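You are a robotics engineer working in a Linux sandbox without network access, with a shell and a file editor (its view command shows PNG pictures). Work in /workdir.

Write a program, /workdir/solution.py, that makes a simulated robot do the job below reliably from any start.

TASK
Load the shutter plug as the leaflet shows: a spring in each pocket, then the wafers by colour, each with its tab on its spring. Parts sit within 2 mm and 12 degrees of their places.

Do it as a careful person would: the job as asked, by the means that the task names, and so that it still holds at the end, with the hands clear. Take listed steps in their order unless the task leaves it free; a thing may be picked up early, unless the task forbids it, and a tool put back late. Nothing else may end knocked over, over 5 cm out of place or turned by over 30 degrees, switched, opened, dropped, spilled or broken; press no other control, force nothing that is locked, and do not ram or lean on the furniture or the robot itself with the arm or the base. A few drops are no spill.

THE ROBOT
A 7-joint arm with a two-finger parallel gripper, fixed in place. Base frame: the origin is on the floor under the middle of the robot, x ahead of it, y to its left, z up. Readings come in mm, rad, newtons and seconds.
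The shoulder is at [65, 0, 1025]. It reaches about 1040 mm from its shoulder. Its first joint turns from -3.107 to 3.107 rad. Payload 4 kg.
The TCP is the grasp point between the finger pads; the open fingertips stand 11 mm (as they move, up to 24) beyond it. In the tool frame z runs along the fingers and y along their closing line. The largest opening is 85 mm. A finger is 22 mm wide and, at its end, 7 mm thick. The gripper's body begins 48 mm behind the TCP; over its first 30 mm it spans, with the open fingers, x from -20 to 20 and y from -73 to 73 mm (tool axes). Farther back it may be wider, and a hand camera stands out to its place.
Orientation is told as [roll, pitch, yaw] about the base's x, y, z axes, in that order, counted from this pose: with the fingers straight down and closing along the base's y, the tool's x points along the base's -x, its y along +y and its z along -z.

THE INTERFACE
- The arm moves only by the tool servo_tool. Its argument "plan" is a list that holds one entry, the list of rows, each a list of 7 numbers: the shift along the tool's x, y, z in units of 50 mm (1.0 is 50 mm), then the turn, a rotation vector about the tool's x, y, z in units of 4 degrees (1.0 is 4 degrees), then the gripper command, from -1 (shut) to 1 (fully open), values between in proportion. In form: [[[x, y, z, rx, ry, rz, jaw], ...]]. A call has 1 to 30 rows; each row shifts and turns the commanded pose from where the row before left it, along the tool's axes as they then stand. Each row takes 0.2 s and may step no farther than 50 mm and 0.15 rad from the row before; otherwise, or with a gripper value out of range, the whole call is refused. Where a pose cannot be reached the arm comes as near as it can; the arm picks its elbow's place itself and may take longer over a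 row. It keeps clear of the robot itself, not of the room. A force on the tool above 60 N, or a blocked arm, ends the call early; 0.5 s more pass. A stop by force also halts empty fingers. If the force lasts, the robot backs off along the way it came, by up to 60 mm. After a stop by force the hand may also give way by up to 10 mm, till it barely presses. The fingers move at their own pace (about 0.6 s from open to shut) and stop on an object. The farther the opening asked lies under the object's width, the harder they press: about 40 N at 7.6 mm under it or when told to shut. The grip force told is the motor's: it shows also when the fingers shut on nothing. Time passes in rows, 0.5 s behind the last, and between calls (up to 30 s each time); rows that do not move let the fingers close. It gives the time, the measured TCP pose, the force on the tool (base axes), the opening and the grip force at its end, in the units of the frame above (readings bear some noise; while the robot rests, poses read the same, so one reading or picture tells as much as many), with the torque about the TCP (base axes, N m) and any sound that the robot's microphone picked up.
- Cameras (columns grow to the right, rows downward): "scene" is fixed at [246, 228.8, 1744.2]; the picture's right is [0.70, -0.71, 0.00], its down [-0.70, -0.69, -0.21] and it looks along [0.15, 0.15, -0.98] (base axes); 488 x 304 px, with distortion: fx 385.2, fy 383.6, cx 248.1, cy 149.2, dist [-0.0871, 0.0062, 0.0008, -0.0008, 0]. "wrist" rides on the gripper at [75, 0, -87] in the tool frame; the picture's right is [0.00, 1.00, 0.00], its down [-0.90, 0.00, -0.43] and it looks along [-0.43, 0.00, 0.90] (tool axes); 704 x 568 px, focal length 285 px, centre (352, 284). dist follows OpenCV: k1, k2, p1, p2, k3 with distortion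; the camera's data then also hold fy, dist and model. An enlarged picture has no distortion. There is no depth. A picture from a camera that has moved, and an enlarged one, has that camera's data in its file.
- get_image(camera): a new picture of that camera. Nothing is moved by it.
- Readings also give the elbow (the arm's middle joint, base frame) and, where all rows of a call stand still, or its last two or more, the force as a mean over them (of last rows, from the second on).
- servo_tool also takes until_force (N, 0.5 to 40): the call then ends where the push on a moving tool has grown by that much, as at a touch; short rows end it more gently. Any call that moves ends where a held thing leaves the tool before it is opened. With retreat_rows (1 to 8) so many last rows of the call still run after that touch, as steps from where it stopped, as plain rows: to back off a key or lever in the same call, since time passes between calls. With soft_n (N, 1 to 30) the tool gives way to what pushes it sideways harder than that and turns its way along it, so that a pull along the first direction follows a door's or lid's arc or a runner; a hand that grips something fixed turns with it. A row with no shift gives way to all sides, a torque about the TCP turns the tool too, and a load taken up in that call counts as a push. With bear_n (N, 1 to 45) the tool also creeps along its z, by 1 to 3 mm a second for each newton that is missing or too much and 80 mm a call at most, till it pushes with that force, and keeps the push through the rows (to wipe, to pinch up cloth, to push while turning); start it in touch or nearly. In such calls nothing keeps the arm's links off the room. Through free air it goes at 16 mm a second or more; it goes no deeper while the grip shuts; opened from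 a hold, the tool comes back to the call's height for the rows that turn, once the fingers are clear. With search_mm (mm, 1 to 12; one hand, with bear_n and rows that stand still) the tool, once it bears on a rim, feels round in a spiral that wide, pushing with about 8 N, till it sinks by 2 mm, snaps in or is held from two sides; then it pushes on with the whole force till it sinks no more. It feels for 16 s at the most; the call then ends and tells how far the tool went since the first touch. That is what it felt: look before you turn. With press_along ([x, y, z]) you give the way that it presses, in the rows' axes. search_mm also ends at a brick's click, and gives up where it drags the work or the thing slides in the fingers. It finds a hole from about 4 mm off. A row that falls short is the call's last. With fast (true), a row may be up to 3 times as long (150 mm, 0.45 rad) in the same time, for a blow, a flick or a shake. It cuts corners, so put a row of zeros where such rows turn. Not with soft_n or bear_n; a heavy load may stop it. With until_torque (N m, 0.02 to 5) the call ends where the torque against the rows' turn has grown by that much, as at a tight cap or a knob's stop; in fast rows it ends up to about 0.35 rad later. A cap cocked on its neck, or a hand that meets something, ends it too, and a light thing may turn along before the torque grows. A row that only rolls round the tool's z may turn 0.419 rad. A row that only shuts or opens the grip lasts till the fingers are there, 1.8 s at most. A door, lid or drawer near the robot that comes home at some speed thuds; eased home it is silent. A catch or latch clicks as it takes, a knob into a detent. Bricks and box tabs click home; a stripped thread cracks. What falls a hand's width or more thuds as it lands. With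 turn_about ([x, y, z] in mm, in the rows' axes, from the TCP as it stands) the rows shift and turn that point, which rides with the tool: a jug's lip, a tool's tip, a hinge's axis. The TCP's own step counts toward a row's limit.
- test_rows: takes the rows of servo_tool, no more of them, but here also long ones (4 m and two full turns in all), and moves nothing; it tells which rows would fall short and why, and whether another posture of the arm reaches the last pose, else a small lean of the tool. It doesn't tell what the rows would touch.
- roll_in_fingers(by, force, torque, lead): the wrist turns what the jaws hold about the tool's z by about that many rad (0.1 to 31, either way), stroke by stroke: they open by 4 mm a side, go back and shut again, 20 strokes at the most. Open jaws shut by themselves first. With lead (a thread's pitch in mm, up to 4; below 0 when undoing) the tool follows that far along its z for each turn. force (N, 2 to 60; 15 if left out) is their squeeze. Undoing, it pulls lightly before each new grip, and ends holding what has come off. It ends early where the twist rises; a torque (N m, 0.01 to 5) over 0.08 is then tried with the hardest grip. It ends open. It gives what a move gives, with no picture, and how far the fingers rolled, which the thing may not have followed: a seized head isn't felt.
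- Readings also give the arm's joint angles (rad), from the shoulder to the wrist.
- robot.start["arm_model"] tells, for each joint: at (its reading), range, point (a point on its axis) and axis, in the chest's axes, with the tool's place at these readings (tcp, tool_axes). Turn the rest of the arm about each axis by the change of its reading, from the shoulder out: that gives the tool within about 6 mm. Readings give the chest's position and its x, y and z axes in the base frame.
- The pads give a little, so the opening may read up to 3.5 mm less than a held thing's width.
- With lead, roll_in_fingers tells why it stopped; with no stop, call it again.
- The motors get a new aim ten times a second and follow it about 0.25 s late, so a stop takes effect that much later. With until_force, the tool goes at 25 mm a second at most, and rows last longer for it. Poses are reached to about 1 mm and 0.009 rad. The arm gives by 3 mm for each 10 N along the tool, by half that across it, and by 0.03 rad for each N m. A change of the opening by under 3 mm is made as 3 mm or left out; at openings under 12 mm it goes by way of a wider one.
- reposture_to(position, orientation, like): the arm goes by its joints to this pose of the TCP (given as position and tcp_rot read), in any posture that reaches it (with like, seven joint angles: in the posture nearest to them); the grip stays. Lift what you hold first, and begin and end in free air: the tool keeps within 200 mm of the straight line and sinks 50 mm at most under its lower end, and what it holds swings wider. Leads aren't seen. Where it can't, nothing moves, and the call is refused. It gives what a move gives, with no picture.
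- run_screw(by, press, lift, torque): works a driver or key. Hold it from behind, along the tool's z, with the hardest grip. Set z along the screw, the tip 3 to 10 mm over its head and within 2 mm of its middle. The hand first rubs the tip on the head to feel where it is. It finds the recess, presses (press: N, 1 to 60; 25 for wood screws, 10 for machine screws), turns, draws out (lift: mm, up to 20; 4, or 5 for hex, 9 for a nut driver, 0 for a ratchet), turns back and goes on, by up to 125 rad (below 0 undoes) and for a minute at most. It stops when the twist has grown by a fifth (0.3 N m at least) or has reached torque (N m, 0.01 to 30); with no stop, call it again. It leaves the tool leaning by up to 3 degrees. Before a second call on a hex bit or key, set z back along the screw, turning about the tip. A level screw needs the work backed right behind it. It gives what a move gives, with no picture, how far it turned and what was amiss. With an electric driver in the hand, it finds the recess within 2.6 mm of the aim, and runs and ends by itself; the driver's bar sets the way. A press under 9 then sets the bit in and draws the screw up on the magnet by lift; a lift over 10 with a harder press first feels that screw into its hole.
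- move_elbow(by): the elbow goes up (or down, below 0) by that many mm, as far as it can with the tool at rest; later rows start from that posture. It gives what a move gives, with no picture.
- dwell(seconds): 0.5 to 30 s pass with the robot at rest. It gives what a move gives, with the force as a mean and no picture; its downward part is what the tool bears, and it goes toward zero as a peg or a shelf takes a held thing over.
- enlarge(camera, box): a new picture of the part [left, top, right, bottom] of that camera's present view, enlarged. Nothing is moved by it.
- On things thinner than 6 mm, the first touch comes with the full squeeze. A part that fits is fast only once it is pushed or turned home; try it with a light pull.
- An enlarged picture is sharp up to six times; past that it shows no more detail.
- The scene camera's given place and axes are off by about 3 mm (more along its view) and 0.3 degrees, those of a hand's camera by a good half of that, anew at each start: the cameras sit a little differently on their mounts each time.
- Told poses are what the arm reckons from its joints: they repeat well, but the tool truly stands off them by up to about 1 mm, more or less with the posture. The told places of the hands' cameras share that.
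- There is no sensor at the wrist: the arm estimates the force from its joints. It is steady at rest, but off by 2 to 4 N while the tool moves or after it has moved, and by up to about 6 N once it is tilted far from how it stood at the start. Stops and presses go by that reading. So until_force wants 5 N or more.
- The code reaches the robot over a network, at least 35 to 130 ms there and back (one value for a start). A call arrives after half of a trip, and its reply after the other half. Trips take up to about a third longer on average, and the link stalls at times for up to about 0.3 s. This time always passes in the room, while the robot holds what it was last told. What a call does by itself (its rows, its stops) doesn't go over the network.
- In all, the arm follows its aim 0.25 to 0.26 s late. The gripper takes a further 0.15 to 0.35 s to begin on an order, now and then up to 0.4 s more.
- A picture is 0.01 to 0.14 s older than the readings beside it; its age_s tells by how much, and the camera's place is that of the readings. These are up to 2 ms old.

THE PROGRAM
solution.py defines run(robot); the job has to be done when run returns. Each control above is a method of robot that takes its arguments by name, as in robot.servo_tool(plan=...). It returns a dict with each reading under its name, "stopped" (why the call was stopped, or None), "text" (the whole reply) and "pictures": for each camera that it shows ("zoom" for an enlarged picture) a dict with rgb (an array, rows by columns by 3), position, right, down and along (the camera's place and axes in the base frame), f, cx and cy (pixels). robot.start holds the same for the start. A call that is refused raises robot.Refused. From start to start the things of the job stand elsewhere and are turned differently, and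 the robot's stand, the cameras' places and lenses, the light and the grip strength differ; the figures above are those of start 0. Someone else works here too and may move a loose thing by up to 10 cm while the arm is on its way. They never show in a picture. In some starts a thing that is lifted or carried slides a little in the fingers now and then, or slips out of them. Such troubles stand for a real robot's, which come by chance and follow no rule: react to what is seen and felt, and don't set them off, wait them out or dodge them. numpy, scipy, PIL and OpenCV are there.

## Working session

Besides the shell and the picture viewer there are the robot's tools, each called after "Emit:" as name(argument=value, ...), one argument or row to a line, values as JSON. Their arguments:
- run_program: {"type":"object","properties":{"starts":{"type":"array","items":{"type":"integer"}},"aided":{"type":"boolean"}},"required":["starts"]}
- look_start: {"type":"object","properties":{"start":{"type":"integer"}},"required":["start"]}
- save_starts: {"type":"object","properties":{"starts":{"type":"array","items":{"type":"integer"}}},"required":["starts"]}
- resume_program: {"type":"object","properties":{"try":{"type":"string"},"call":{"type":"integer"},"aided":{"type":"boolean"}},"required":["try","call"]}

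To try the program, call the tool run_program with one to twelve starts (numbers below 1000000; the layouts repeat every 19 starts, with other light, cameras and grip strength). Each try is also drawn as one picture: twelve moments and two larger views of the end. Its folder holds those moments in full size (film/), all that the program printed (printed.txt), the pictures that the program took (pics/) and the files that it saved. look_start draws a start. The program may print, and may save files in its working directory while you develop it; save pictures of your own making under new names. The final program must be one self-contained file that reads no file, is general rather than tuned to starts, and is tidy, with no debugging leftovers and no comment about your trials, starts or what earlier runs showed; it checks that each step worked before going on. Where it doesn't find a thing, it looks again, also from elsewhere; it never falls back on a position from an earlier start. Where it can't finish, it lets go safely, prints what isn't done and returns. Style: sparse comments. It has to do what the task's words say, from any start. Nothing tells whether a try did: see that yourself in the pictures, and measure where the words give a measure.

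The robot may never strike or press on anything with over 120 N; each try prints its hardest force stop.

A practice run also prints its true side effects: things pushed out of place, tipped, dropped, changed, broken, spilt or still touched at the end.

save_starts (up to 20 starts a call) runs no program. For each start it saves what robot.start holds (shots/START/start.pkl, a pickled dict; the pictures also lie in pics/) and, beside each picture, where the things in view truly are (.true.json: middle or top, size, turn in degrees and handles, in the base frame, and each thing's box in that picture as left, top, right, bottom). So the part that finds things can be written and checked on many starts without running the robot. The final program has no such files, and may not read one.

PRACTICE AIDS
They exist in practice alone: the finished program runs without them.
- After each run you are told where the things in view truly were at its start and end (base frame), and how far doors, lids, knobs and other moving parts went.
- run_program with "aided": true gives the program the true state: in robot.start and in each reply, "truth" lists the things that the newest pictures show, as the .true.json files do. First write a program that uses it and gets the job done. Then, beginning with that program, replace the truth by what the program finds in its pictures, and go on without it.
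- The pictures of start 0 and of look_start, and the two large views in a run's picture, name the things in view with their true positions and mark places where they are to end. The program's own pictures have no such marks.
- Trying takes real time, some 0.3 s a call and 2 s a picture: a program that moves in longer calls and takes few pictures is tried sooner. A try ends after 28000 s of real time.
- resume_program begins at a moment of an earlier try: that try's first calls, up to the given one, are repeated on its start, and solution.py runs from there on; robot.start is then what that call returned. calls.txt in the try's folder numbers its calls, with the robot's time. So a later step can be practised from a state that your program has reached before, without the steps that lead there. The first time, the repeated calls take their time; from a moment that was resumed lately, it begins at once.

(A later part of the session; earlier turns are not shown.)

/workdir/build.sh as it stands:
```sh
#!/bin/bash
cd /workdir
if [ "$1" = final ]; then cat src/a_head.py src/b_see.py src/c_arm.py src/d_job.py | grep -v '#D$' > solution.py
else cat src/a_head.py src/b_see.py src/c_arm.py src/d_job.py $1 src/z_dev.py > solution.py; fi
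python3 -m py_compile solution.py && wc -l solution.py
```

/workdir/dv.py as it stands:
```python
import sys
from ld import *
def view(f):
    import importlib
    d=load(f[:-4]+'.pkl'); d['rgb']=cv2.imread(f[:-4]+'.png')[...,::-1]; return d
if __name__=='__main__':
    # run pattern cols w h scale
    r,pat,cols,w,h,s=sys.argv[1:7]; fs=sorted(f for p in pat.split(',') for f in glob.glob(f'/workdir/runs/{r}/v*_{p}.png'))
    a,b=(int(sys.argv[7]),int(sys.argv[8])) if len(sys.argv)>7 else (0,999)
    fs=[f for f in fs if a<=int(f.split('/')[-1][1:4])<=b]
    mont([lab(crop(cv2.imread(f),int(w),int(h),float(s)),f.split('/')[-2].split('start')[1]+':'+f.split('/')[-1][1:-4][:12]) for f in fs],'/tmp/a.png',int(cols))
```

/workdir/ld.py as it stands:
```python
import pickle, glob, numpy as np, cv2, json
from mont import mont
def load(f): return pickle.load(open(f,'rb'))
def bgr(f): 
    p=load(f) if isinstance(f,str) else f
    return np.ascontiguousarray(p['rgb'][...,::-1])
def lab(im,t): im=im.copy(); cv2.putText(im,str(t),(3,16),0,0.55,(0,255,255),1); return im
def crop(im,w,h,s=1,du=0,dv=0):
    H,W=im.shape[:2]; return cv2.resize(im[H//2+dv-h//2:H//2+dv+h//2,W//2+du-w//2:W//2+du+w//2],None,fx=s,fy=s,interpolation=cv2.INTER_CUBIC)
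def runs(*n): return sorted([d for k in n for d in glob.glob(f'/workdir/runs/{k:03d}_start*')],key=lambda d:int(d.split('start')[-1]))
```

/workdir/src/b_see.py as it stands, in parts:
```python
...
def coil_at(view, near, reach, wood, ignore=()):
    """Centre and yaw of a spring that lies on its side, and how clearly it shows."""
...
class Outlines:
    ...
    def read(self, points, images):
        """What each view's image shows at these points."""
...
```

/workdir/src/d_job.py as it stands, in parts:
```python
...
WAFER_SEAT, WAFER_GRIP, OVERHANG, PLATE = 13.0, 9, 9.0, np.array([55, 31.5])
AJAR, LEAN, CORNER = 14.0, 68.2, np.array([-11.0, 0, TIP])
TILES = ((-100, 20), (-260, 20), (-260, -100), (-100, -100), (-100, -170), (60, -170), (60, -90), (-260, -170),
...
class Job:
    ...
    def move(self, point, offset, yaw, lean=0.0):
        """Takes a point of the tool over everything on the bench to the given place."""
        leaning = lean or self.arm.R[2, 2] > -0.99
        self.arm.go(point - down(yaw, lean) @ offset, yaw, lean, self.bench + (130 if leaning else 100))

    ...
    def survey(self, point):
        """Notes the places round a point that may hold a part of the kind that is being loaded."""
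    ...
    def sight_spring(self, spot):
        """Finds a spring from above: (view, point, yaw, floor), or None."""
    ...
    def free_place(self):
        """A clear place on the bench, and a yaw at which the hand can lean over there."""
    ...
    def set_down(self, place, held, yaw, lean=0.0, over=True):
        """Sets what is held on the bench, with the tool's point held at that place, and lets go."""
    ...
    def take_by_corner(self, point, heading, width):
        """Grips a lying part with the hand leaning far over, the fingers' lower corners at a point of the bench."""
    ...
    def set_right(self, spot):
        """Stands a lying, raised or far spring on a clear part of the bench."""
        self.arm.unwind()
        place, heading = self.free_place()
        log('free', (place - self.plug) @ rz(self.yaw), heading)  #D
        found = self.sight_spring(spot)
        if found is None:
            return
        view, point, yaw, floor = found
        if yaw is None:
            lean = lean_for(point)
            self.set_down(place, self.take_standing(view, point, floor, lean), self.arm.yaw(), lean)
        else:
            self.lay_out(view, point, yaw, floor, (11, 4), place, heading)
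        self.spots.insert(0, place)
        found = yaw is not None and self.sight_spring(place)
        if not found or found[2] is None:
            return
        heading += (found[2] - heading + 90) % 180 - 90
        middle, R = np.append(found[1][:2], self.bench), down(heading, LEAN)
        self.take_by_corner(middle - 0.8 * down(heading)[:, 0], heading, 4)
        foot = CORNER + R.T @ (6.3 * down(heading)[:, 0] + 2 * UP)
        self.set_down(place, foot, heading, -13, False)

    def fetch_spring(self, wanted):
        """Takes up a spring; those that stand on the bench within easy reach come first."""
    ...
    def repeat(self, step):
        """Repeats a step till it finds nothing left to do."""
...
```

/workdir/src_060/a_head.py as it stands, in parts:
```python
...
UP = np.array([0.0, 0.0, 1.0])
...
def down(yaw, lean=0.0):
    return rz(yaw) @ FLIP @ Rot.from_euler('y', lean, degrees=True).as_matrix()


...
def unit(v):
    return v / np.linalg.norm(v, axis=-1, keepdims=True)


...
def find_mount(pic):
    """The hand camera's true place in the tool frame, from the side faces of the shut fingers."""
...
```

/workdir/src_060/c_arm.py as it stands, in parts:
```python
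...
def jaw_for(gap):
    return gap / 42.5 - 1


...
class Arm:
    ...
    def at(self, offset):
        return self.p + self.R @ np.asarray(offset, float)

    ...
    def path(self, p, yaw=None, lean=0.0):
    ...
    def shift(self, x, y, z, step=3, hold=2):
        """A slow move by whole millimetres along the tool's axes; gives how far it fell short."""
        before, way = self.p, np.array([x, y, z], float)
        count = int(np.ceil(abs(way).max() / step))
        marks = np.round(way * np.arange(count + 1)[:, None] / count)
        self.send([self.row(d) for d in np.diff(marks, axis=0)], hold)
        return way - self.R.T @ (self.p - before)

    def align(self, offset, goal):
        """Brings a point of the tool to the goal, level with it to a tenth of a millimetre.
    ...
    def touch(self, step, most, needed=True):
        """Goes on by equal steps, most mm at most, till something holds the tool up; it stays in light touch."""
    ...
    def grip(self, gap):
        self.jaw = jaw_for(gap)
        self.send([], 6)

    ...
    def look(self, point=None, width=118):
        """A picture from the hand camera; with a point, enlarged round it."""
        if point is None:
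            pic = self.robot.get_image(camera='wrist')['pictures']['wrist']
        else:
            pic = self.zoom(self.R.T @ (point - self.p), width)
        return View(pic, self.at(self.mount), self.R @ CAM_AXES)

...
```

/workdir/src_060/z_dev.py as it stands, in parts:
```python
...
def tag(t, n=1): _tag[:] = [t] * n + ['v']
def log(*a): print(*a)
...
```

View /tmp/a.png

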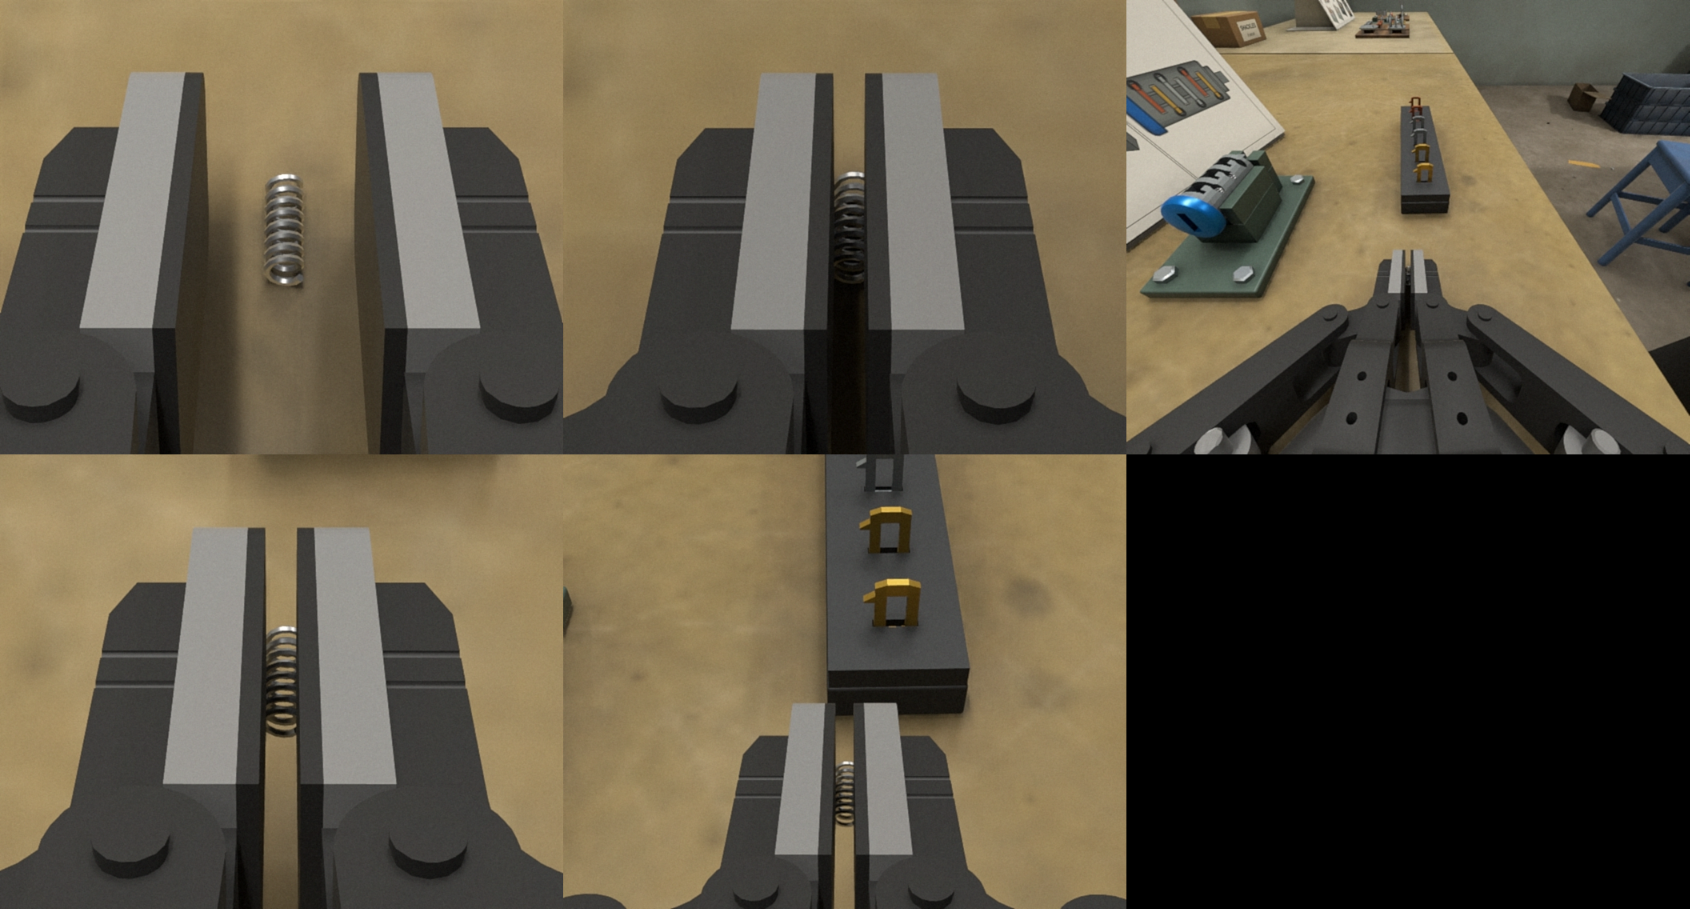

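```bash
cd /workdir && cat > src/x_corner.py <<'E'


def work(self):
    a = self.arm
    log('at', a.p, a.at(CORNER), a.R, a.reply['contact_force'], a.gap, a.reply['text'])
    tag('c'); a.look(a.at(CORNER), 118)
    tag('c'); a.look()
    self.robot.dwell(seconds=1)
    tag('c'); a.look()
Job.work = work
Job.withdraw = lambda self: None
E
./build.sh src/x_corner.py
```

```text
1819 solution.py
```

Emit:
resume_program(
  try="060_start1011",
  call=243,
)

```text
start 1011: the program ran to its end; ended at 422 s after 5 calls; force stops 0; side effects: lp spring4 on the floor; picture: runs/062_start1011/film.png
truly, at the start (base frame, mm): spring holder middle [305.0, 450.0, 750.0], turned -47.0 degrees; shutter plug middle [460.0, 354.0, 776.0], turned -45.0 degrees; leaflet middle [559.0, 499.0, 873.0], turned -59.0 degrees
truly, at the end (base frame, mm): copper wafer middle [494.0, 148.0, 763.0], turned -44.0 degrees; brass wafer middle [413.0, 225.0, 763.0], turned -44.0 degrees; steel wafer middle [453.0, 187.0, 763.0], turned -44.0 degrees; wafer spring middle [446.0, 356.0, 778.0], turned 150.0 degrees; steel wafer middle [433.0, 206.0, 763.0], turned -44.0 degrees; copper wafer middle [474.0, 167.0, 763.0], turned -44.0 degrees; wafer spring middle [456.0, 346.0, 778.0], turned -97.0 degrees; brass wafer middle [393.0, 245.0, 763.0], turned -44.0 degrees; shutter plug middle [459.0, 354.0, 776.0], turned -45.0 degrees; spring holder middle [305.0, 450.0, 750.0], turned -47.0 degrees; wafer holder middle [442.0, 195.0, 749.0], turned -44.0 degrees; leaflet middle [559.0, 499.0, 873.0], turned -59.0 degrees
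```

```bash
cd /workdir && cat runs/062_start1011/log.txt | cut -c1-200; python3 - <<'E'
import cv2, glob, numpy as np
fs=sorted(glob.glob('runs/062_start1011/v*.png'))
ims=[cv2.imread(f) for f in fs]
cv2.imwrite('/tmp/a.png', cv2.resize(np.hstack(ims[:3]),None,fx=.9,fy=.9))
E
```

```text
at [336.6 315.9 758.5] [349.51 303.03 739.4 ] [[ 0.26 -0.71  0.66]
 [-0.26 -0.71 -0.66]
 [ 0.93  0.   -0.37]] [1.0, 0.8, 10.3] 0.0 t: 419.7
position: [336.6, 315.9, 758.5]
tcp_rot: [0.0, 1.192, 2.358]
contact_force: [1.0, 0.8, 10.3]
mean force: [0.5, 0.53, 10.03]
wrist_torque: [0.91, 0.62, -0.05]
finger_gap: 0.0
grasp_force: 26.3
joint angles: [1.71, 1.293, 0.48, 1.499, 0.469, 1.23, -2.512]
elbow: [9.1, 402.0, 1136.9]
joints allow a turn about the tool's z of: [1.745, -6.109]
chest position: [0.1, 0.0, 1024.8]
chest axes: [[1.0, 0.0, 0.0], [0.0, 1.0, 0.0], [0.0, 0.0, 1.0]]
      [v001_c t=419.7]
      [v002_c t=419.7]
      [v003_c t=419.7]
Done: six springs and six wafers are in.
real time 3.9252638816833496
```

View /tmp/a.png

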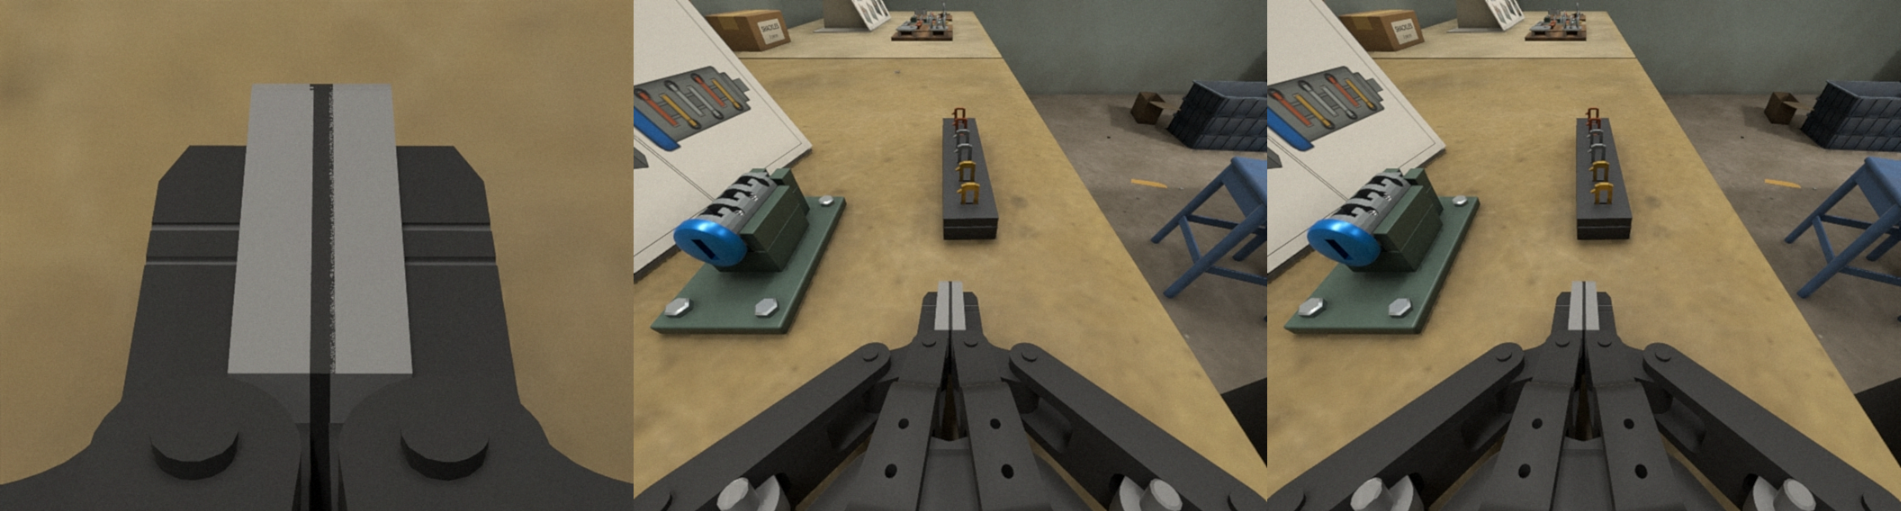

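```bash
cd /workdir && cat > src/x_corner.py <<'E'


def work(self):
    a = self.arm
    a.jaw = jaw_for(AJAR)
    rng = np.random.default_rng(1)
    for i in range(120):
        time.sleep(rng.uniform(0, 0.1))
        f = a.reply['contact_force'][2]
        a.grip(0)
        log('GRIP', i, a.gap, f, a.at(CORNER))
        if a.gap < 2 or i % 20 == 0:
            tag('c'); a.look(a.at(CORNER), 118)
        if a.gap < 2:
            tag('c'); a.look()
            return
        a.grip(AJAR)
        a.shift(4, (1, -1)[i % 2] * int(rng.integers(0, 2)), -2)
        a.touch((-2, 0, 1), 12)
Job.work = work
Job.withdraw = lambda self: None
E
./build.sh src/x_corner.py
```

```text
1829 solution.py
```

Emit:
resume_program(
  try="060_start1011",
  call=242,
)

```text
start 1011: the program ran to its end; ended at 461 s after 31 calls; force stops 0; side effects: none; picture: runs/063_start1011/film.png
truly, at the start (base frame, mm): spring holder middle [305.0, 450.0, 750.0], turned -47.0 degrees; shutter plug middle [460.0, 354.0, 776.0], turned -45.0 degrees; leaflet middle [559.0, 499.0, 873.0], turned -59.0 degrees
truly, at the end (base frame, mm): copper wafer middle [494.0, 148.0, 763.0], turned -44.0 degrees; brass wafer middle [413.0, 225.0, 763.0], turned -44.0 degrees; steel wafer middle [453.0, 187.0, 763.0], turned -44.0 degrees; wafer spring middle [446.0, 356.0, 778.0], turned 150.0 degrees; steel wafer middle [433.0, 206.0, 763.0], turned -44.0 degrees; wafer spring middle [451.0, 308.0, 742.0], turned 11.0 degrees; copper wafer middle [474.0, 167.0, 763.0], turned -44.0 degrees; wafer spring middle [456.0, 346.0, 778.0], turned -97.0 degrees; brass wafer middle [393.0, 245.0, 763.0], turned -44.0 degrees; shutter plug middle [459.0, 354.0, 776.0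], turned -45.0 degrees; spring holder middle [305.0, 450.0, 750.0], turned -47.0 degrees; wafer holder middle [442.0, 195.0, 749.0], turned -44.0 degrees; leaflet middle [559.0, 499.0, 873.0], turned -59.0 degrees
```

```bash
cd /workdir && grep -E "GRIP|STOP|real|Not" runs/063_start1011/log.txt | cut -c1-100 | awk 'NR%4==1 || /real|Not|STOP/'; grep GRIP runs/063_start1011/log.txt | tail -2; python3 - <<'E'
import cv2, glob, numpy as np
fs=sorted(glob.glob('runs/063_start1011/v*.png'))
ims=[cv2.imread(f) for f in fs][-8:]; ims+= [ims[0]*0]*(8-len(ims))
cv2.imwrite('/tmp/a.png', cv2.resize(np.vstack([np.hstack(ims[:4]),np.hstack(ims[4:])]),None,fx=.5,fy=.5))
E
```

```text
GRIP 0 4.1 9.0 [349.48 302.46 739.5 ]
GRIP 4 0.0 9.7 [349.75 302.73 739.7 ]
real time 27.38388466835022
GRIP 3 4.1 8.9 [349.88 302.76 739.6 ]
GRIP 4 0.0 9.7 [349.75 302.73 739.7 ]
```

View /tmp/a.png

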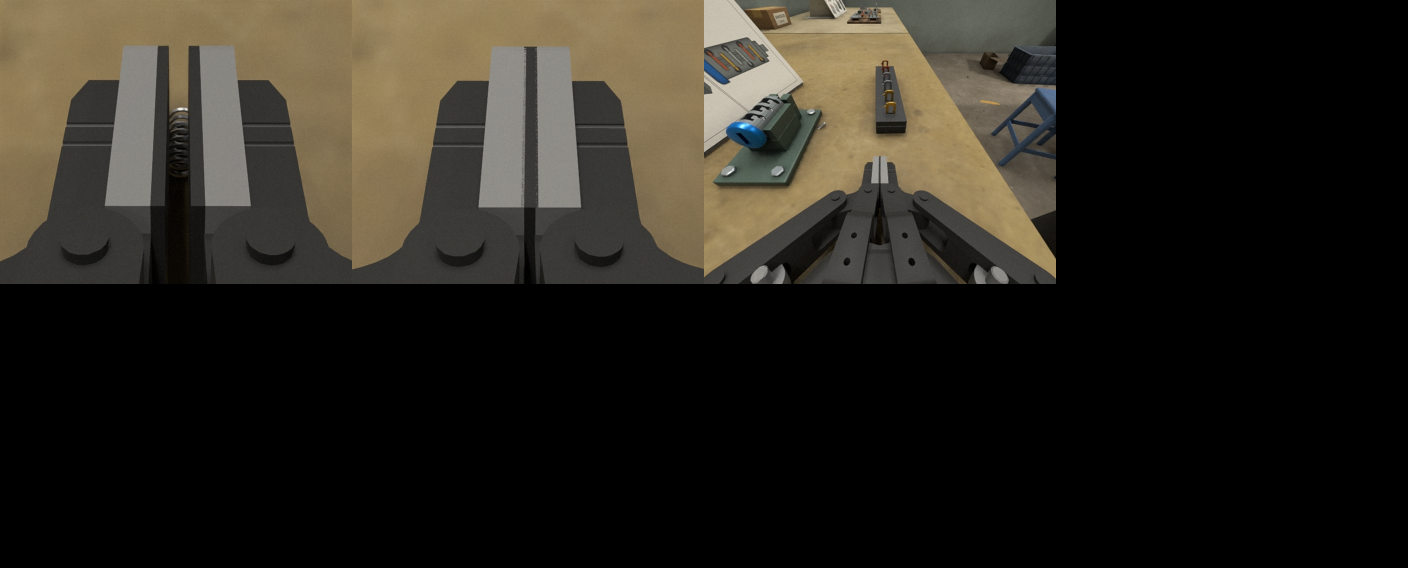

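```bash
cd /workdir && grep -h -B1 -E "^corner held" runs/0[2-5]*/log.txt | grep -E "corner held" | awk '{print $3}' | sort | uniq -c; for f in $(grep -l "^corner held" runs/0[3-5]*/log.txt); do echo $f $(grep -E "^corner" $f | tr '\n' ' '); done | cut -c1-230 | tail -40; cat runs/063_start1011/log.txt | grep GRIP
```

```text
      4 0.0
      6 1.9
     34 11.1
     43 11.2
      1 2.4
      2 3.8
      6 3.9
     16 4.0
     11 4.1
      2 4.2
      1 5.5
      1 9.2
runs/031_start14/log.txt corner [-0.25 -0.52 0.07] corner held 11.2 corner [ 0.02 0.19 -0.02] corner held 11.2
runs/031_start9/log.txt corner [0.22 0.01 0.35] corner held 11.2
runs/032_start1/log.txt corner [-0.76 -0.28 -0.03] corner held 11.1 corner [-0.35 -0.06 -0.17] corner held 1.9 corner [-1.05 -0.37 -0.07] corner held 11.1 corner [ 0.16 -0.69 -0.14] corner held 11.1 corner [-0.02 -0.14 -0.13] corn
runs/032_start11/log.txt corner [0.34 0.06 0.58] corner held 11.1 corner [0.61 0.04 0.58] corner held 1.9 corner [-0.58 0.15 0.82] corner held 11.1 corner [-0.32 -0.17 0.88] corner held 11.1 corner [-0.56 -0.05 0.45] corner held 1
runs/032_start14/log.txt corner [ 0.06 0.28 -0.15] corner held 11.2 corner [ 0.03 0.09 -0.07] corner held 11.2 corner [ 0.2 0.16 -0.07] corner held 11.2 corner [ 0.64 -0.05 -0.3 ] corner held 11.2 corner [-0.34 0.19 -0.15] corner 
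runs/032_start5/log.txt corner [0.02 0.53 0.05] corner held 11.1 corner [-0.34 0.61 -0.13] corner held 11.1 corner [-0.01 -0.27 0.81] corner held 11.1 corner [-0.59 0.1 0.11] corner held 11.1 corner [-0.11 -0.02 0.88] corner held 
runs/032_start6/log.txt corner [-0.39 0.06 0.15] corner held 11.1 corner [-0.58 -0.29 0.18] corner held 1.9 corner [ 0.26 -0.11 -0.18] corner held 1.9
runs/032_start9/log.txt corner [-0.35 -0.53 0.28] corner held 11.2 corner [-0.2 -0.69 0.3 ] corner held 11.2
runs/033_start11/log.txt corner [0.57 0.05 0.19] corner held 11.1 corner [0.52 0.49 0.37] corner held 5.5
runs/033_start14/log.txt corner [-0.49 0.12 -0.45] corner held 11.2 corner [ 0.05 0.25 -0.45] corner held 11.2 corner [-0.23 -0.42 -0.21] corner held 11.2 corner [-0.57 0.26 -0.34] corner held 11.2 corner [ 0.08 0.08 -0.54] corner
runs/033_start5/log.txt corner [-0.82 -0.25 -0.06] corner held 11.1 corner [-0.36 0.09 0.3 ] corner held 11.1 corner [-0.76 -0.27 0.24] corner held 11.1 corner [-0.07 -0.45 0.04] corner held 11.1 corner [ 0.45 0.17 -0.04] corner h
runs/033_start9/log.txt corner [0.2 0.28 0.5 ] corner held 11.2 corner [0.84 0.23 0.47] corner held 11.2 corner [ 0.47 -0.03 0.47] corner held 11.2 corner [ 0.29 -0.76 0.47] corner held 11.2 corner [-0.28 0.05 0.37] corner held 11
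runs/036_start103/log.txt corner [-0.08 -0.24 0.51] corner held 4.1
runs/036_start110/log.txt corner [-0.52 0.06 0.27] corner held 0.0 corner [ 0.45 -0.24 0.23] corner held 4.1 corner [-0.55 -0.04 0.49] corner held 4.1
runs/036_start111/log.txt corner [-0.83 0.43 0.63] corner held 3.8
runs/039_start108/log.txt corner [-0.83 0.23 0.24] corner held 4.2
runs/039_start109/log.txt corner [-0.21 0.22 -0.39] corner held 3.9
runs/041_start117/log.txt corner [-0.29 -0.04 0.62] corner held 4.0
runs/042_start128/log.txt corner [-0.16 -0.26 0.33] corner held 4.2
runs/042_start130/log.txt corner [-0.18 -0.25 -0.07] corner held 4.0
runs/046_start132/log.txt corner [ 0.59 0.29 -0.2 ] corner held 4.1
runs/046_start133/log.txt corner [-0.32 -0. -0.26] corner held 3.8
runs/046_start135/log.txt corner [-0.27 0.07 0.25] corner held 4.0
runs/051_start137/log.txt corner [ 0.29 -0.41 0.55] corner held 4.1
runs/051_start147/log.txt corner [-0.03 -0.54 0.04] corner held 4.1
runs/051_start148/log.txt corner [ 0.36 -0.2 -0.04] corner held 4.0
runs/051_start149/log.txt corner [0.56 0.17 0.48] corner held 3.9
runs/051_start150/log.txt corner [-0.62 0.17 0.89] corner held 3.9
runs/057_start155/log.txt corner [-0.65 0.2 -0.37] corner held 4.0
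runs/057_start160/log.txt corner [-0.29 0.47 0.36] corner held 4.0
runs/057_start166/log.txt corner [ 0.01 -0.3 0.09] corner held 4.0
GRIP 0 4.1 9.0 [349.48 302.46 739.5 ]
GRIP 1 4.1 8.3 [349.11 302.03 739.7 ]
GRIP 2 4.1 8.2 [350.46 302.8  739.76]
GRIP 3 4.1 8.9 [349.88 302.76 739.6 ]
GRIP 4 0.0 9.7 [349.75 302.73 739.7 ]
```

```bash
cd /workdir && cat > src/x_corner.py <<'E'


def work(self):
    a = self.arm
    a.jaw = jaw_for(AJAR)
    a.mount = np.array(MOUNT)
    rng = np.random.default_rng(SEED)
    class W: grey = 130
    fwd = unit(a.R[:, 2] * [1, 1, 0])
    mid = a.at(CORNER) + 0.8 * fwd; mid[2] = 742
    for dx, n in PLAN:
      for i in range(n):
        view = a.look(mid, 118)
        mid, yaw, score = coil_at(view, mid, 3, W)
        a.shift(12, 0, -5)
        point = mid - 2 * UP + (dx + rng.uniform(-0.3, 0.3)) * fwd + rng.uniform(-0.6, 0.6) * a.R[:, 1]
        a.align(CORNER, point + 12 * UP)
        a.shift(-8, 0, 3)
        a.touch((-2, 0, 1), 12)
        before = (a.at(CORNER) - mid) @ np.array([fwd, a.R[:, 1], UP]).T
        a.grip(0)
        log('GRIP', dx, i, a.gap, before, yaw, round(score, 3))
        if a.gap < 2:
            tag('c'); a.look()
            return
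        a.grip(AJAR)
Job.work = work
Job.withdraw = lambda self: None
MOUNT = [75.1, 0, -87.9]
SEED = 1
PLAN = [(1.5, 40), (0.5, 20), (-0.8, 20)]
E
python3 - <<'E'
import sys; sys.path.insert(0,'/workdir')
from off import *
import json
d='/workdir/runs/060_start1011/pics/004_zoom'
pic=json.load(open(d+'.json')); pic['rgb']=cv2.imread(d+'.png')[...,::-1]
m,s=find_mount(pic); print(m,s)
p='/workdir/src/x_corner.py'; t=open(p).read().replace('MOUNT = [75.1, 0, -87.9]',f'MOUNT = {[round(float(x),2) for x in m]}'); open(p,'w').write(t)
E
./build.sh src/x_corner.py
```

```text
[ 75.93   0.1  -86.3 ] 1.0
1839 solution.py
```

Emit:
resume_program(
  try="060_start1011",
  call=242,
)

```text
start 1011: the program ran to its end; ended at 1956 s after 916 calls; force stops 0; side effects: none; picture: runs/064_start1011/film.png
truly, at the start (base frame, mm): spring holder middle [305.0, 450.0, 750.0], turned -47.0 degrees; shutter plug middle [460.0, 354.0, 776.0], turned -45.0 degrees; leaflet middle [559.0, 499.0, 873.0], turned -59.0 degrees
truly, at the end (base frame, mm): copper wafer middle [494.0, 148.0, 763.0], turned -44.0 degrees; brass wafer middle [413.0, 225.0, 763.0], turned -44.0 degrees; steel wafer middle [453.0, 187.0, 763.0], turned -44.0 degrees; wafer spring middle [446.0, 356.0, 778.0], turned 150.0 degrees; steel wafer middle [433.0, 206.0, 763.0], turned -44.0 degrees; wafer spring middle [405.0, 285.0, 742.0], turned -158.0 degrees; copper wafer middle [474.0, 167.0, 763.0], turned -44.0 degrees; wafer spring middle [456.0, 346.0, 778.0], turned -97.0 degrees; brass wafer middle [393.0, 245.0, 763.0], turned -44.0 degrees; shutter plug middle [459.0, 354.0, 776.0], turned -45.0 degrees; spring holder middle [305.0, 450.0, 750.0], turned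 -47.0 degrees; wafer holder middle [442.0, 195.0, 749.0], turned -44.0 degrees; leaflet middle [559.0, 499.0, 873.0], turned -59.0 degrees
```

```bash
cd /workdir && grep -E "GRIP|STOP|real|Not|Error" runs/064_start1011/log.txt | cut -c1-100
```

```text
GRIP 1.5 0 4.1 [ 1.42  0.65 -2.1 ] 135 0.086
GRIP 1.5 1 4.1 [ 0.54  0.69 -2.13] 141 0.086
GRIP 1.5 2 4.1 [ 1.02 -0.12 -2.1 ] 135 0.087
GRIP 1.5 3 4.1 [ 2.14 -0.64 -1.96] 129 0.081
GRIP 1.5 4 4.1 [ 2.35 -0.13 -2.22] 141 0.087
GRIP 1.5 5 4.1 [ 1.5   0.03 -2.22] 135 0.084
GRIP 1.5 6 4.1 [ 0.61  0.12 -2.23] 138 0.089
GRIP 1.5 7 4.1 [ 2.06 -0.1  -2.3 ] 144 0.083
GRIP 1.5 8 4.1 [ 1.71 -0.66 -2.  ] 135 0.083
GRIP 1.5 9 4.1 [ 0.87 -0.85 -2.32] 135 0.089
GRIP 1.5 10 4.1 [ 0.99 -0.02 -2.24] 144 0.086
GRIP 1.5 11 4.1 [ 2.03  1.04 -2.19] 144 0.085
GRIP 1.5 12 4.1 [ 1.42  0.24 -2.2 ] 144 0.083
GRIP 1.5 13 4.1 [ 1.78 -0.6  -2.06] 141 0.088
GRIP 1.5 14 4.1 [ 0.61  1.3  -2.26] 138 0.089
GRIP 1.5 15 4.1 [ 1.61 -0.91 -1.96] 135 0.085
GRIP 1.5 16 4.1 [ 1.88  0.32 -2.13] 135 0.088
GRIP 1.5 17 4.1 [ 1.64  0.76 -2.3 ] 138 0.084
GRIP 1.5 18 4.1 [ 1.85  0.2  -2.3 ] 138 0.083
GRIP 1.5 19 4.1 [ 1.36 -0.87 -2.06] 141 0.085
GRIP 1.5 20 4.1 [ 1.92  0.34 -1.9 ] 135 0.086
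GRIP 1.5 21 4.1 [ 1.21 -0.56 -2.3 ] 135 0.084
GRIP 1.5 22 4.1 [ 1.75 -0.25 -2.19] 141 0.084
GRIP 1.5 23 4.1 [ 2.03  0.41 -2.3 ] 135 0.083
GRIP 1.5 24 4.1 [ 1.28  0.18 -2.2 ] 135 0.089
GRIP 1.5 25 4.1 [ 1.74  0.63 -2.16] 135 0.082
GRIP 1.5 26 4.1 [ 1.95  0.38 -2.3 ] 135 0.095
GRIP 1.5 27 4.1 [ 1.43 -0.98 -2.46] 135 0.086
GRIP 1.5 28 4.1 [ 1.61  0.7  -2.32] 138 0.096
GRIP 1.5 29 4.1 [ 1.71  0.04 -2.16] 135 0.084
GRIP 1.5 30 4.1 [ 1.04 -1.03 -2.2 ] 138 0.089
GRIP 1.5 31 4.1 [ 1.77  1.04 -2.23] 138 0.086
GRIP 1.5 32 4.1 [ 1.34 -0.1  -2.3 ] 135 0.087
GRIP 1.5 33 4.1 [ 1.32  0.28 -2.12] 135 0.083
GRIP 1.5 34 4.1 [ 1.67  0.32 -2.3 ] 135 0.082
GRIP 1.5 35 4.1 [ 1.86 -0.68 -2.22] 138 0.089
GRIP 1.5 36 4.1 [ 2.13  0.74 -2.33] 138 0.091
GRIP 1.5 37 4.1 [ 1.41 -0.86 -2.  ] 135 0.086
GRIP 1.5 38 4.1 [ 1.75  0.35 -2.22] 135 0.085
GRIP 1.5 39 4.1 [ 2.17  0.53 -2.4 ] 135 0.079
GRIP 0.5 0 4.1 [ 0.05 -0.35 -2.26] 135 0.083
GRIP 0.5 1 4.1 [ 0.91 -0.48 -2.15] 138 0.092
GRIP 0.5 2 4.1 [ 1.18 -0.18 -2.26] 135 0.085
GRIP 0.5 3 4.1 [ 0.86 -0.31 -2.32] 138 0.085
GRIP 0.5 4 4.1 [-0.   0.4 -2.1] 135 0.089
GRIP 0.5 5 4.1 [ 0.72 -0.81 -2.23] 135 0.086
GRIP 0.5 6 4.1 [ 0.79 -0.92 -2.1 ] 135 0.084
GRIP 0.5 7 4.1 [ 0.26 -0.01 -2.16] 135 0.079
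GRIP 0.5 8 4.1 [ 0.61 -0.03 -2.3 ] 129 0.082
GRIP 0.5 9 4.1 [-0.06  0.59 -1.9 ] 135 0.085
GRIP 0.5 10 4.1 [ 0.9   0.17 -2.26] 135 0.097
GRIP 0.5 11 4.1 [ 1.02  0.54 -2.1 ] 135 0.085
GRIP 0.5 12 4.1 [ 0.12 -0.63 -2.16] 135 0.086
GRIP 0.5 13 4.1 [ 0.76 -0.4  -2.26] 135 0.083
GRIP 0.5 14 4.1 [ 1.04 -0.14 -2.12] 135 0.085
GRIP 0.5 15 4.1 [-0.3  -1.22 -2.36] 135 0.092
GRIP 0.5 16 4.1 [ 0.07  0.16 -2.1 ] 132 0.092
GRIP 0.5 17 4.1 [ 0.37 -0.28 -2.32] 135 0.086
GRIP 0.5 18 4.1 [ 0.22 -0.41 -2.1 ] 135 0.088
GRIP 0.5 19 4.1 [ 0.68 -0.74 -2.2 ] 135 0.089
GRIP -0.8 0 4.1 [-0.38  0.04 -2.23] 135 0.082
GRIP -0.8 1 4.1 [-0.8  -0.77 -2.16] 132 0.088
GRIP -0.8 2 4.1 [-0.98  0.27 -2.16] 135 0.091
GRIP -0.8 3 4.1 [-0.73 -0.09 -2.2 ] 135 0.094
GRIP -0.8 4 4.1 [-1.35 -0.77 -2.24] 135 0.083
GRIP -0.8 5 4.1 [-0.91 -0.13 -2.06] 135 0.084
GRIP -0.8 6 4.1 [ 0.24 -0.05 -2.34] 135 0.087
GRIP -0.8 7 4.1 [-0.87  0.28 -2.2 ] 135 0.087
GRIP -0.8 8 4.1 [-0.17  0.24 -2.2 ] 132 0.088
GRIP -0.8 9 4.1 [-0.31  0.23 -2.2 ] 135 0.088
GRIP -0.8 10 4.1 [-1.04 -0.43 -2.15] 132 0.096
GRIP -0.8 11 4.1 [-0.52 -0.23 -2.16] 135 0.087
GRIP -0.8 12 4.1 [-1.13  0.74 -2.  ] 135 0.088
GRIP -0.8 13 4.1 [-1.2   0.18 -2.1 ] 135 0.088
GRIP -0.8 14 0.0 [-1.04 -0.6  -2.22] 135 0.088
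real time 786.7591781616211
```

```bash
cd /workdir && sed -i 's/^PLAN = .*/PLAN = [(-2.4, 40), (0.5, 40)]/; s/^SEED = .*/SEED = 2/' src/x_corner.py && ./build.sh src/x_corner.py; cat src/x_lie.py src/x_stand.py | head -80
```

```text
1839 solution.py

def work(self):
    a = self.arm
    self.find_plug(); self.learn_bench(); self.measure_plug(self.yaw)
    for rep in range(5):
        try:
            held = self.fetch_spring(6)
            keep = self.spots
            p, _ = self.free_place(); self.spots = []
            self.move(p + 7 * UP, held, self.yaw + 40 * rep, 40); a.grip(14); a.shift(0, 0, -20, 5)
            self.survey(p); near = sorted(self.spots, key=lambda s: np.linalg.norm(s - p)); self.spots = []
            self.set_right(near[0])
            log('RESULT', self.sight_spring(self.spots[0])[1:])
        except Missed as m:
            log('MISSED', m); tag('missed'); a.look(a.at([5, 0, 35]), 200); a.grip(14); a.shift(0, 0, -20, 5)
        self.spots = self.spots[:1] + keep
Job.work = work

VAR = [0]
VARIANTS = [(2, 'gentle', 1), (2, 'gentle', 0), (4, 'plain', 1), (0, 'gentle', 1), (4, 'plain', 0), (4, 'gentle', 1)]
def work(self):
    a = self.arm
    self.repeat(self.get_bearings); self.measure_plug(self.yaw - 90)
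    self.search_for(patches, 16, TILES)
    n = [0]
    def step():
        held = self.fetch_wafer(1)
        log('GOT', n[0], a.reply['t'])
        if a.reply['t'] > 900: return False
        n[0] += 1
        place, heading = self.free_place()
        self.set_down(place, held, self.yaw - 90)
        a.go(a.p + (place[2] + 16 - a.at([0, 0, TIP])[2]) * UP); a.shift(0, 14 if n[0] % 3 else -14, 0, 3); a.shift(0, 0, -20, 5)
        log('KNOCKED', n[0], a.reply['t'])
        self.spots, self.dismissed = [], []
        self.survey(place)
        self.spots.sort(key=lambda spot: np.linalg.norm((spot - place)[:2]))
        self.racked_wafer = lambda metal: None
        return True
    self.repeat(step)
_sight = Job.sight_wafer
def _sw(self, *a):
    if self.arm.reply['t'] > 1000: raise Unfinished('time')
    return _sight(self, *a)
Job.sight_wafer = _sw
_sd = Job.set_down
def _sd2(self, place, held, yaw, lean=0.0, over=True):
    if lean != LEAN: return _sd(self, place, held, yaw, lean, over)
    arm = self.arm
    self.move(place + 35 * UP, held, yaw, 0)
    arm.go(place + 25 * UP - down(yaw, lean) @ held, yaw, lean)
    for k in range(30):
        d, mode, back = VARIANTS[VAR[0] % len(VARIANTS)]; VAR[0] += 1
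        R = down(yaw, lean + d)
        arm.go(place + 4 * UP - R @ held, yaw, lean + d)
        arm.touch(np.round(-2.2 * R[2]), 30)
        if back: arm.shift(2, 0, -1)
        if mode == 'gentle':
            arm.grip(12.5); arm.grip(15.6)
        arm.grip(24)
        tag('stand'); arm.look(place, 160)
        z = arm.at(held)[2] - place[2]
        arm.go(place + 0.8 * UP - down(yaw, lean) @ held, yaw, lean)
        arm.grip(9)
        ok = abs(arm.gap - 14) < 1
        log('TRIAL', k, d, mode, back, ok, round(z, 1), arm.gap, arm.reply['t'])
        if not ok or arm.reply['t'] > 1000:
            arm.grip(24); break
        arm.shift(4, 0, -2)
    arm.shift(0, 0, -25, 5)
Job.set_down = _sd2
Job.work = work
```

Emit:
resume_program(
  try="060_start1011",
  call=242,
)

```text
start 1011: the program ran to its end; ended at 574 s after 98 calls; force stops 0; side effects: none; picture: runs/065_start1011/film.png
truly, at the start (base frame, mm): spring holder middle [305.0, 450.0, 750.0], turned -47.0 degrees; shutter plug middle [460.0, 354.0, 776.0], turned -45.0 degrees; leaflet middle [559.0, 499.0, 873.0], turned -59.0 degrees
truly, at the end (base frame, mm): copper wafer middle [494.0, 148.0, 763.0], turned -44.0 degrees; brass wafer middle [413.0, 225.0, 763.0], turned -44.0 degrees; steel wafer middle [453.0, 187.0, 763.0], turned -44.0 degrees; wafer spring middle [446.0, 356.0, 778.0], turned 150.0 degrees; steel wafer middle [433.0, 206.0, 763.0], turned -44.0 degrees; wafer spring middle [377.0, 263.0, 742.0], turned 39.0 degrees; copper wafer middle [474.0, 167.0, 763.0], turned -44.0 degrees; wafer spring middle [456.0, 346.0, 778.0], turned -97.0 degrees; brass wafer middle [393.0, 245.0, 763.0], turned -44.0 degrees; shutter plug middle [459.0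, 354.0, 776.0], turned -45.0 degrees; spring holder middle [305.0, 450.0, 750.0], turned -47.0 degrees; wafer holder middle [442.0, 195.0, 749.0], turned -44.0 degrees; leaflet middle [559.0, 499.0, 873.0], turned -59.0 degrees
```

```bash
cd /workdir && grep -E "GRIP|STOP|real|Not|Error" runs/065_start1011/log.txt | cut -c1-100 | awk '{printf "%s | ", $0} NR%2==0{print ""}' | sed 's/GRIP//g'
```

```text
 -2.4 0 4.1 [-2.1  -0.64 -2.22] 135 0.087 |  -2.4 1 4.1 [-2.85 -0.77 -2.06] 135 0.086 | 
 -2.4 2 4.1 [-2.46  0.36 -2.26] 135 0.083 |  -2.4 3 4.1 [-2.   -0.31 -2.02] 123 0.087 | 
 -2.4 4 4.1 [-2.11  0.32 -2.06] 132 0.089 |  -2.4 5 4.1 [-2.38 -0.77 -2.09] 135 0.084 | 
 -2.4 6 4.1 [-1.2   0.31 -2.2 ] 135 0.088 |  -2.4 7 0.0 [-3.03  0.09 -2.26] 123 0.088 | 
real time 99.13993263244629 | 
```

```bash
cd /workdir && python3 - <<'E'
p='src/d_job.py'; s=open(p).read()
old='''        self.take_by_corner(middle - 0.8 * down(heading)[:, 0], heading, 4)
        foot = CORNER + R.T @ (6.3 * down(heading)[:, 0] + 2 * UP)
        self.set_down(place, foot, heading, -13, False)
'''
new='''        # The pads have to cover the spring's middle, or they squeeze it out.
        self.take_by_corner(middle + PAST * down(heading)[:, 0], heading, 4)
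        foot = CORNER + R.T @ ((5.5 - PAST) * down(heading)[:, 0] + 2 * UP)
        self.set_down(place, foot, heading, BACK, False)
'''
assert old in s
s=s.replace(old,new).replace("AJAR, LEAN, CORNER =","PAST, BACK = 0.8, -10\nAJAR, LEAN, CORNER ="); open(p,'w').write(s)
E
cat > src/x_lie.py <<'E'


VARIANTS = [(0.8, -10), (0.6, -12), (1.0, -8)]
def work(self):
    global PAST, BACK
    a = self.arm
    self.repeat(self.get_bearings)
    n = [int(abs(a.mount[1]) * 100)]
    def step():
        global PAST, BACK
        if a.reply['t'] > 1300: return False
        held = self.fetch_spring(6)
        keep = self.spots
        p, _ = self.free_place(); self.spots = []
        self.move(p + 7 * UP, held, self.yaw - 20 * (n[0] % 5), 40); a.grip(14); a.shift(0, 0, -20, 5)
        self.survey(p); near = sorted(self.spots, key=lambda s: np.linalg.norm(s - p)); self.spots = keep
        n[0] += 1
        PAST, BACK = VARIANTS[n[0] % 3]
        if near:
            log('BEGIN', PAST, BACK)
            self.set_right(near[0])
            found = self.sight_spring(self.spots[0])
            log('RESULT', PAST, BACK, 'gone' if not found else 'standing' if found[2] is None else 'lying')
        return True
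    self.repeat(step)
Job.work = work
E
./build.sh src/x_lie.py
```

```text
1836 solution.py
```

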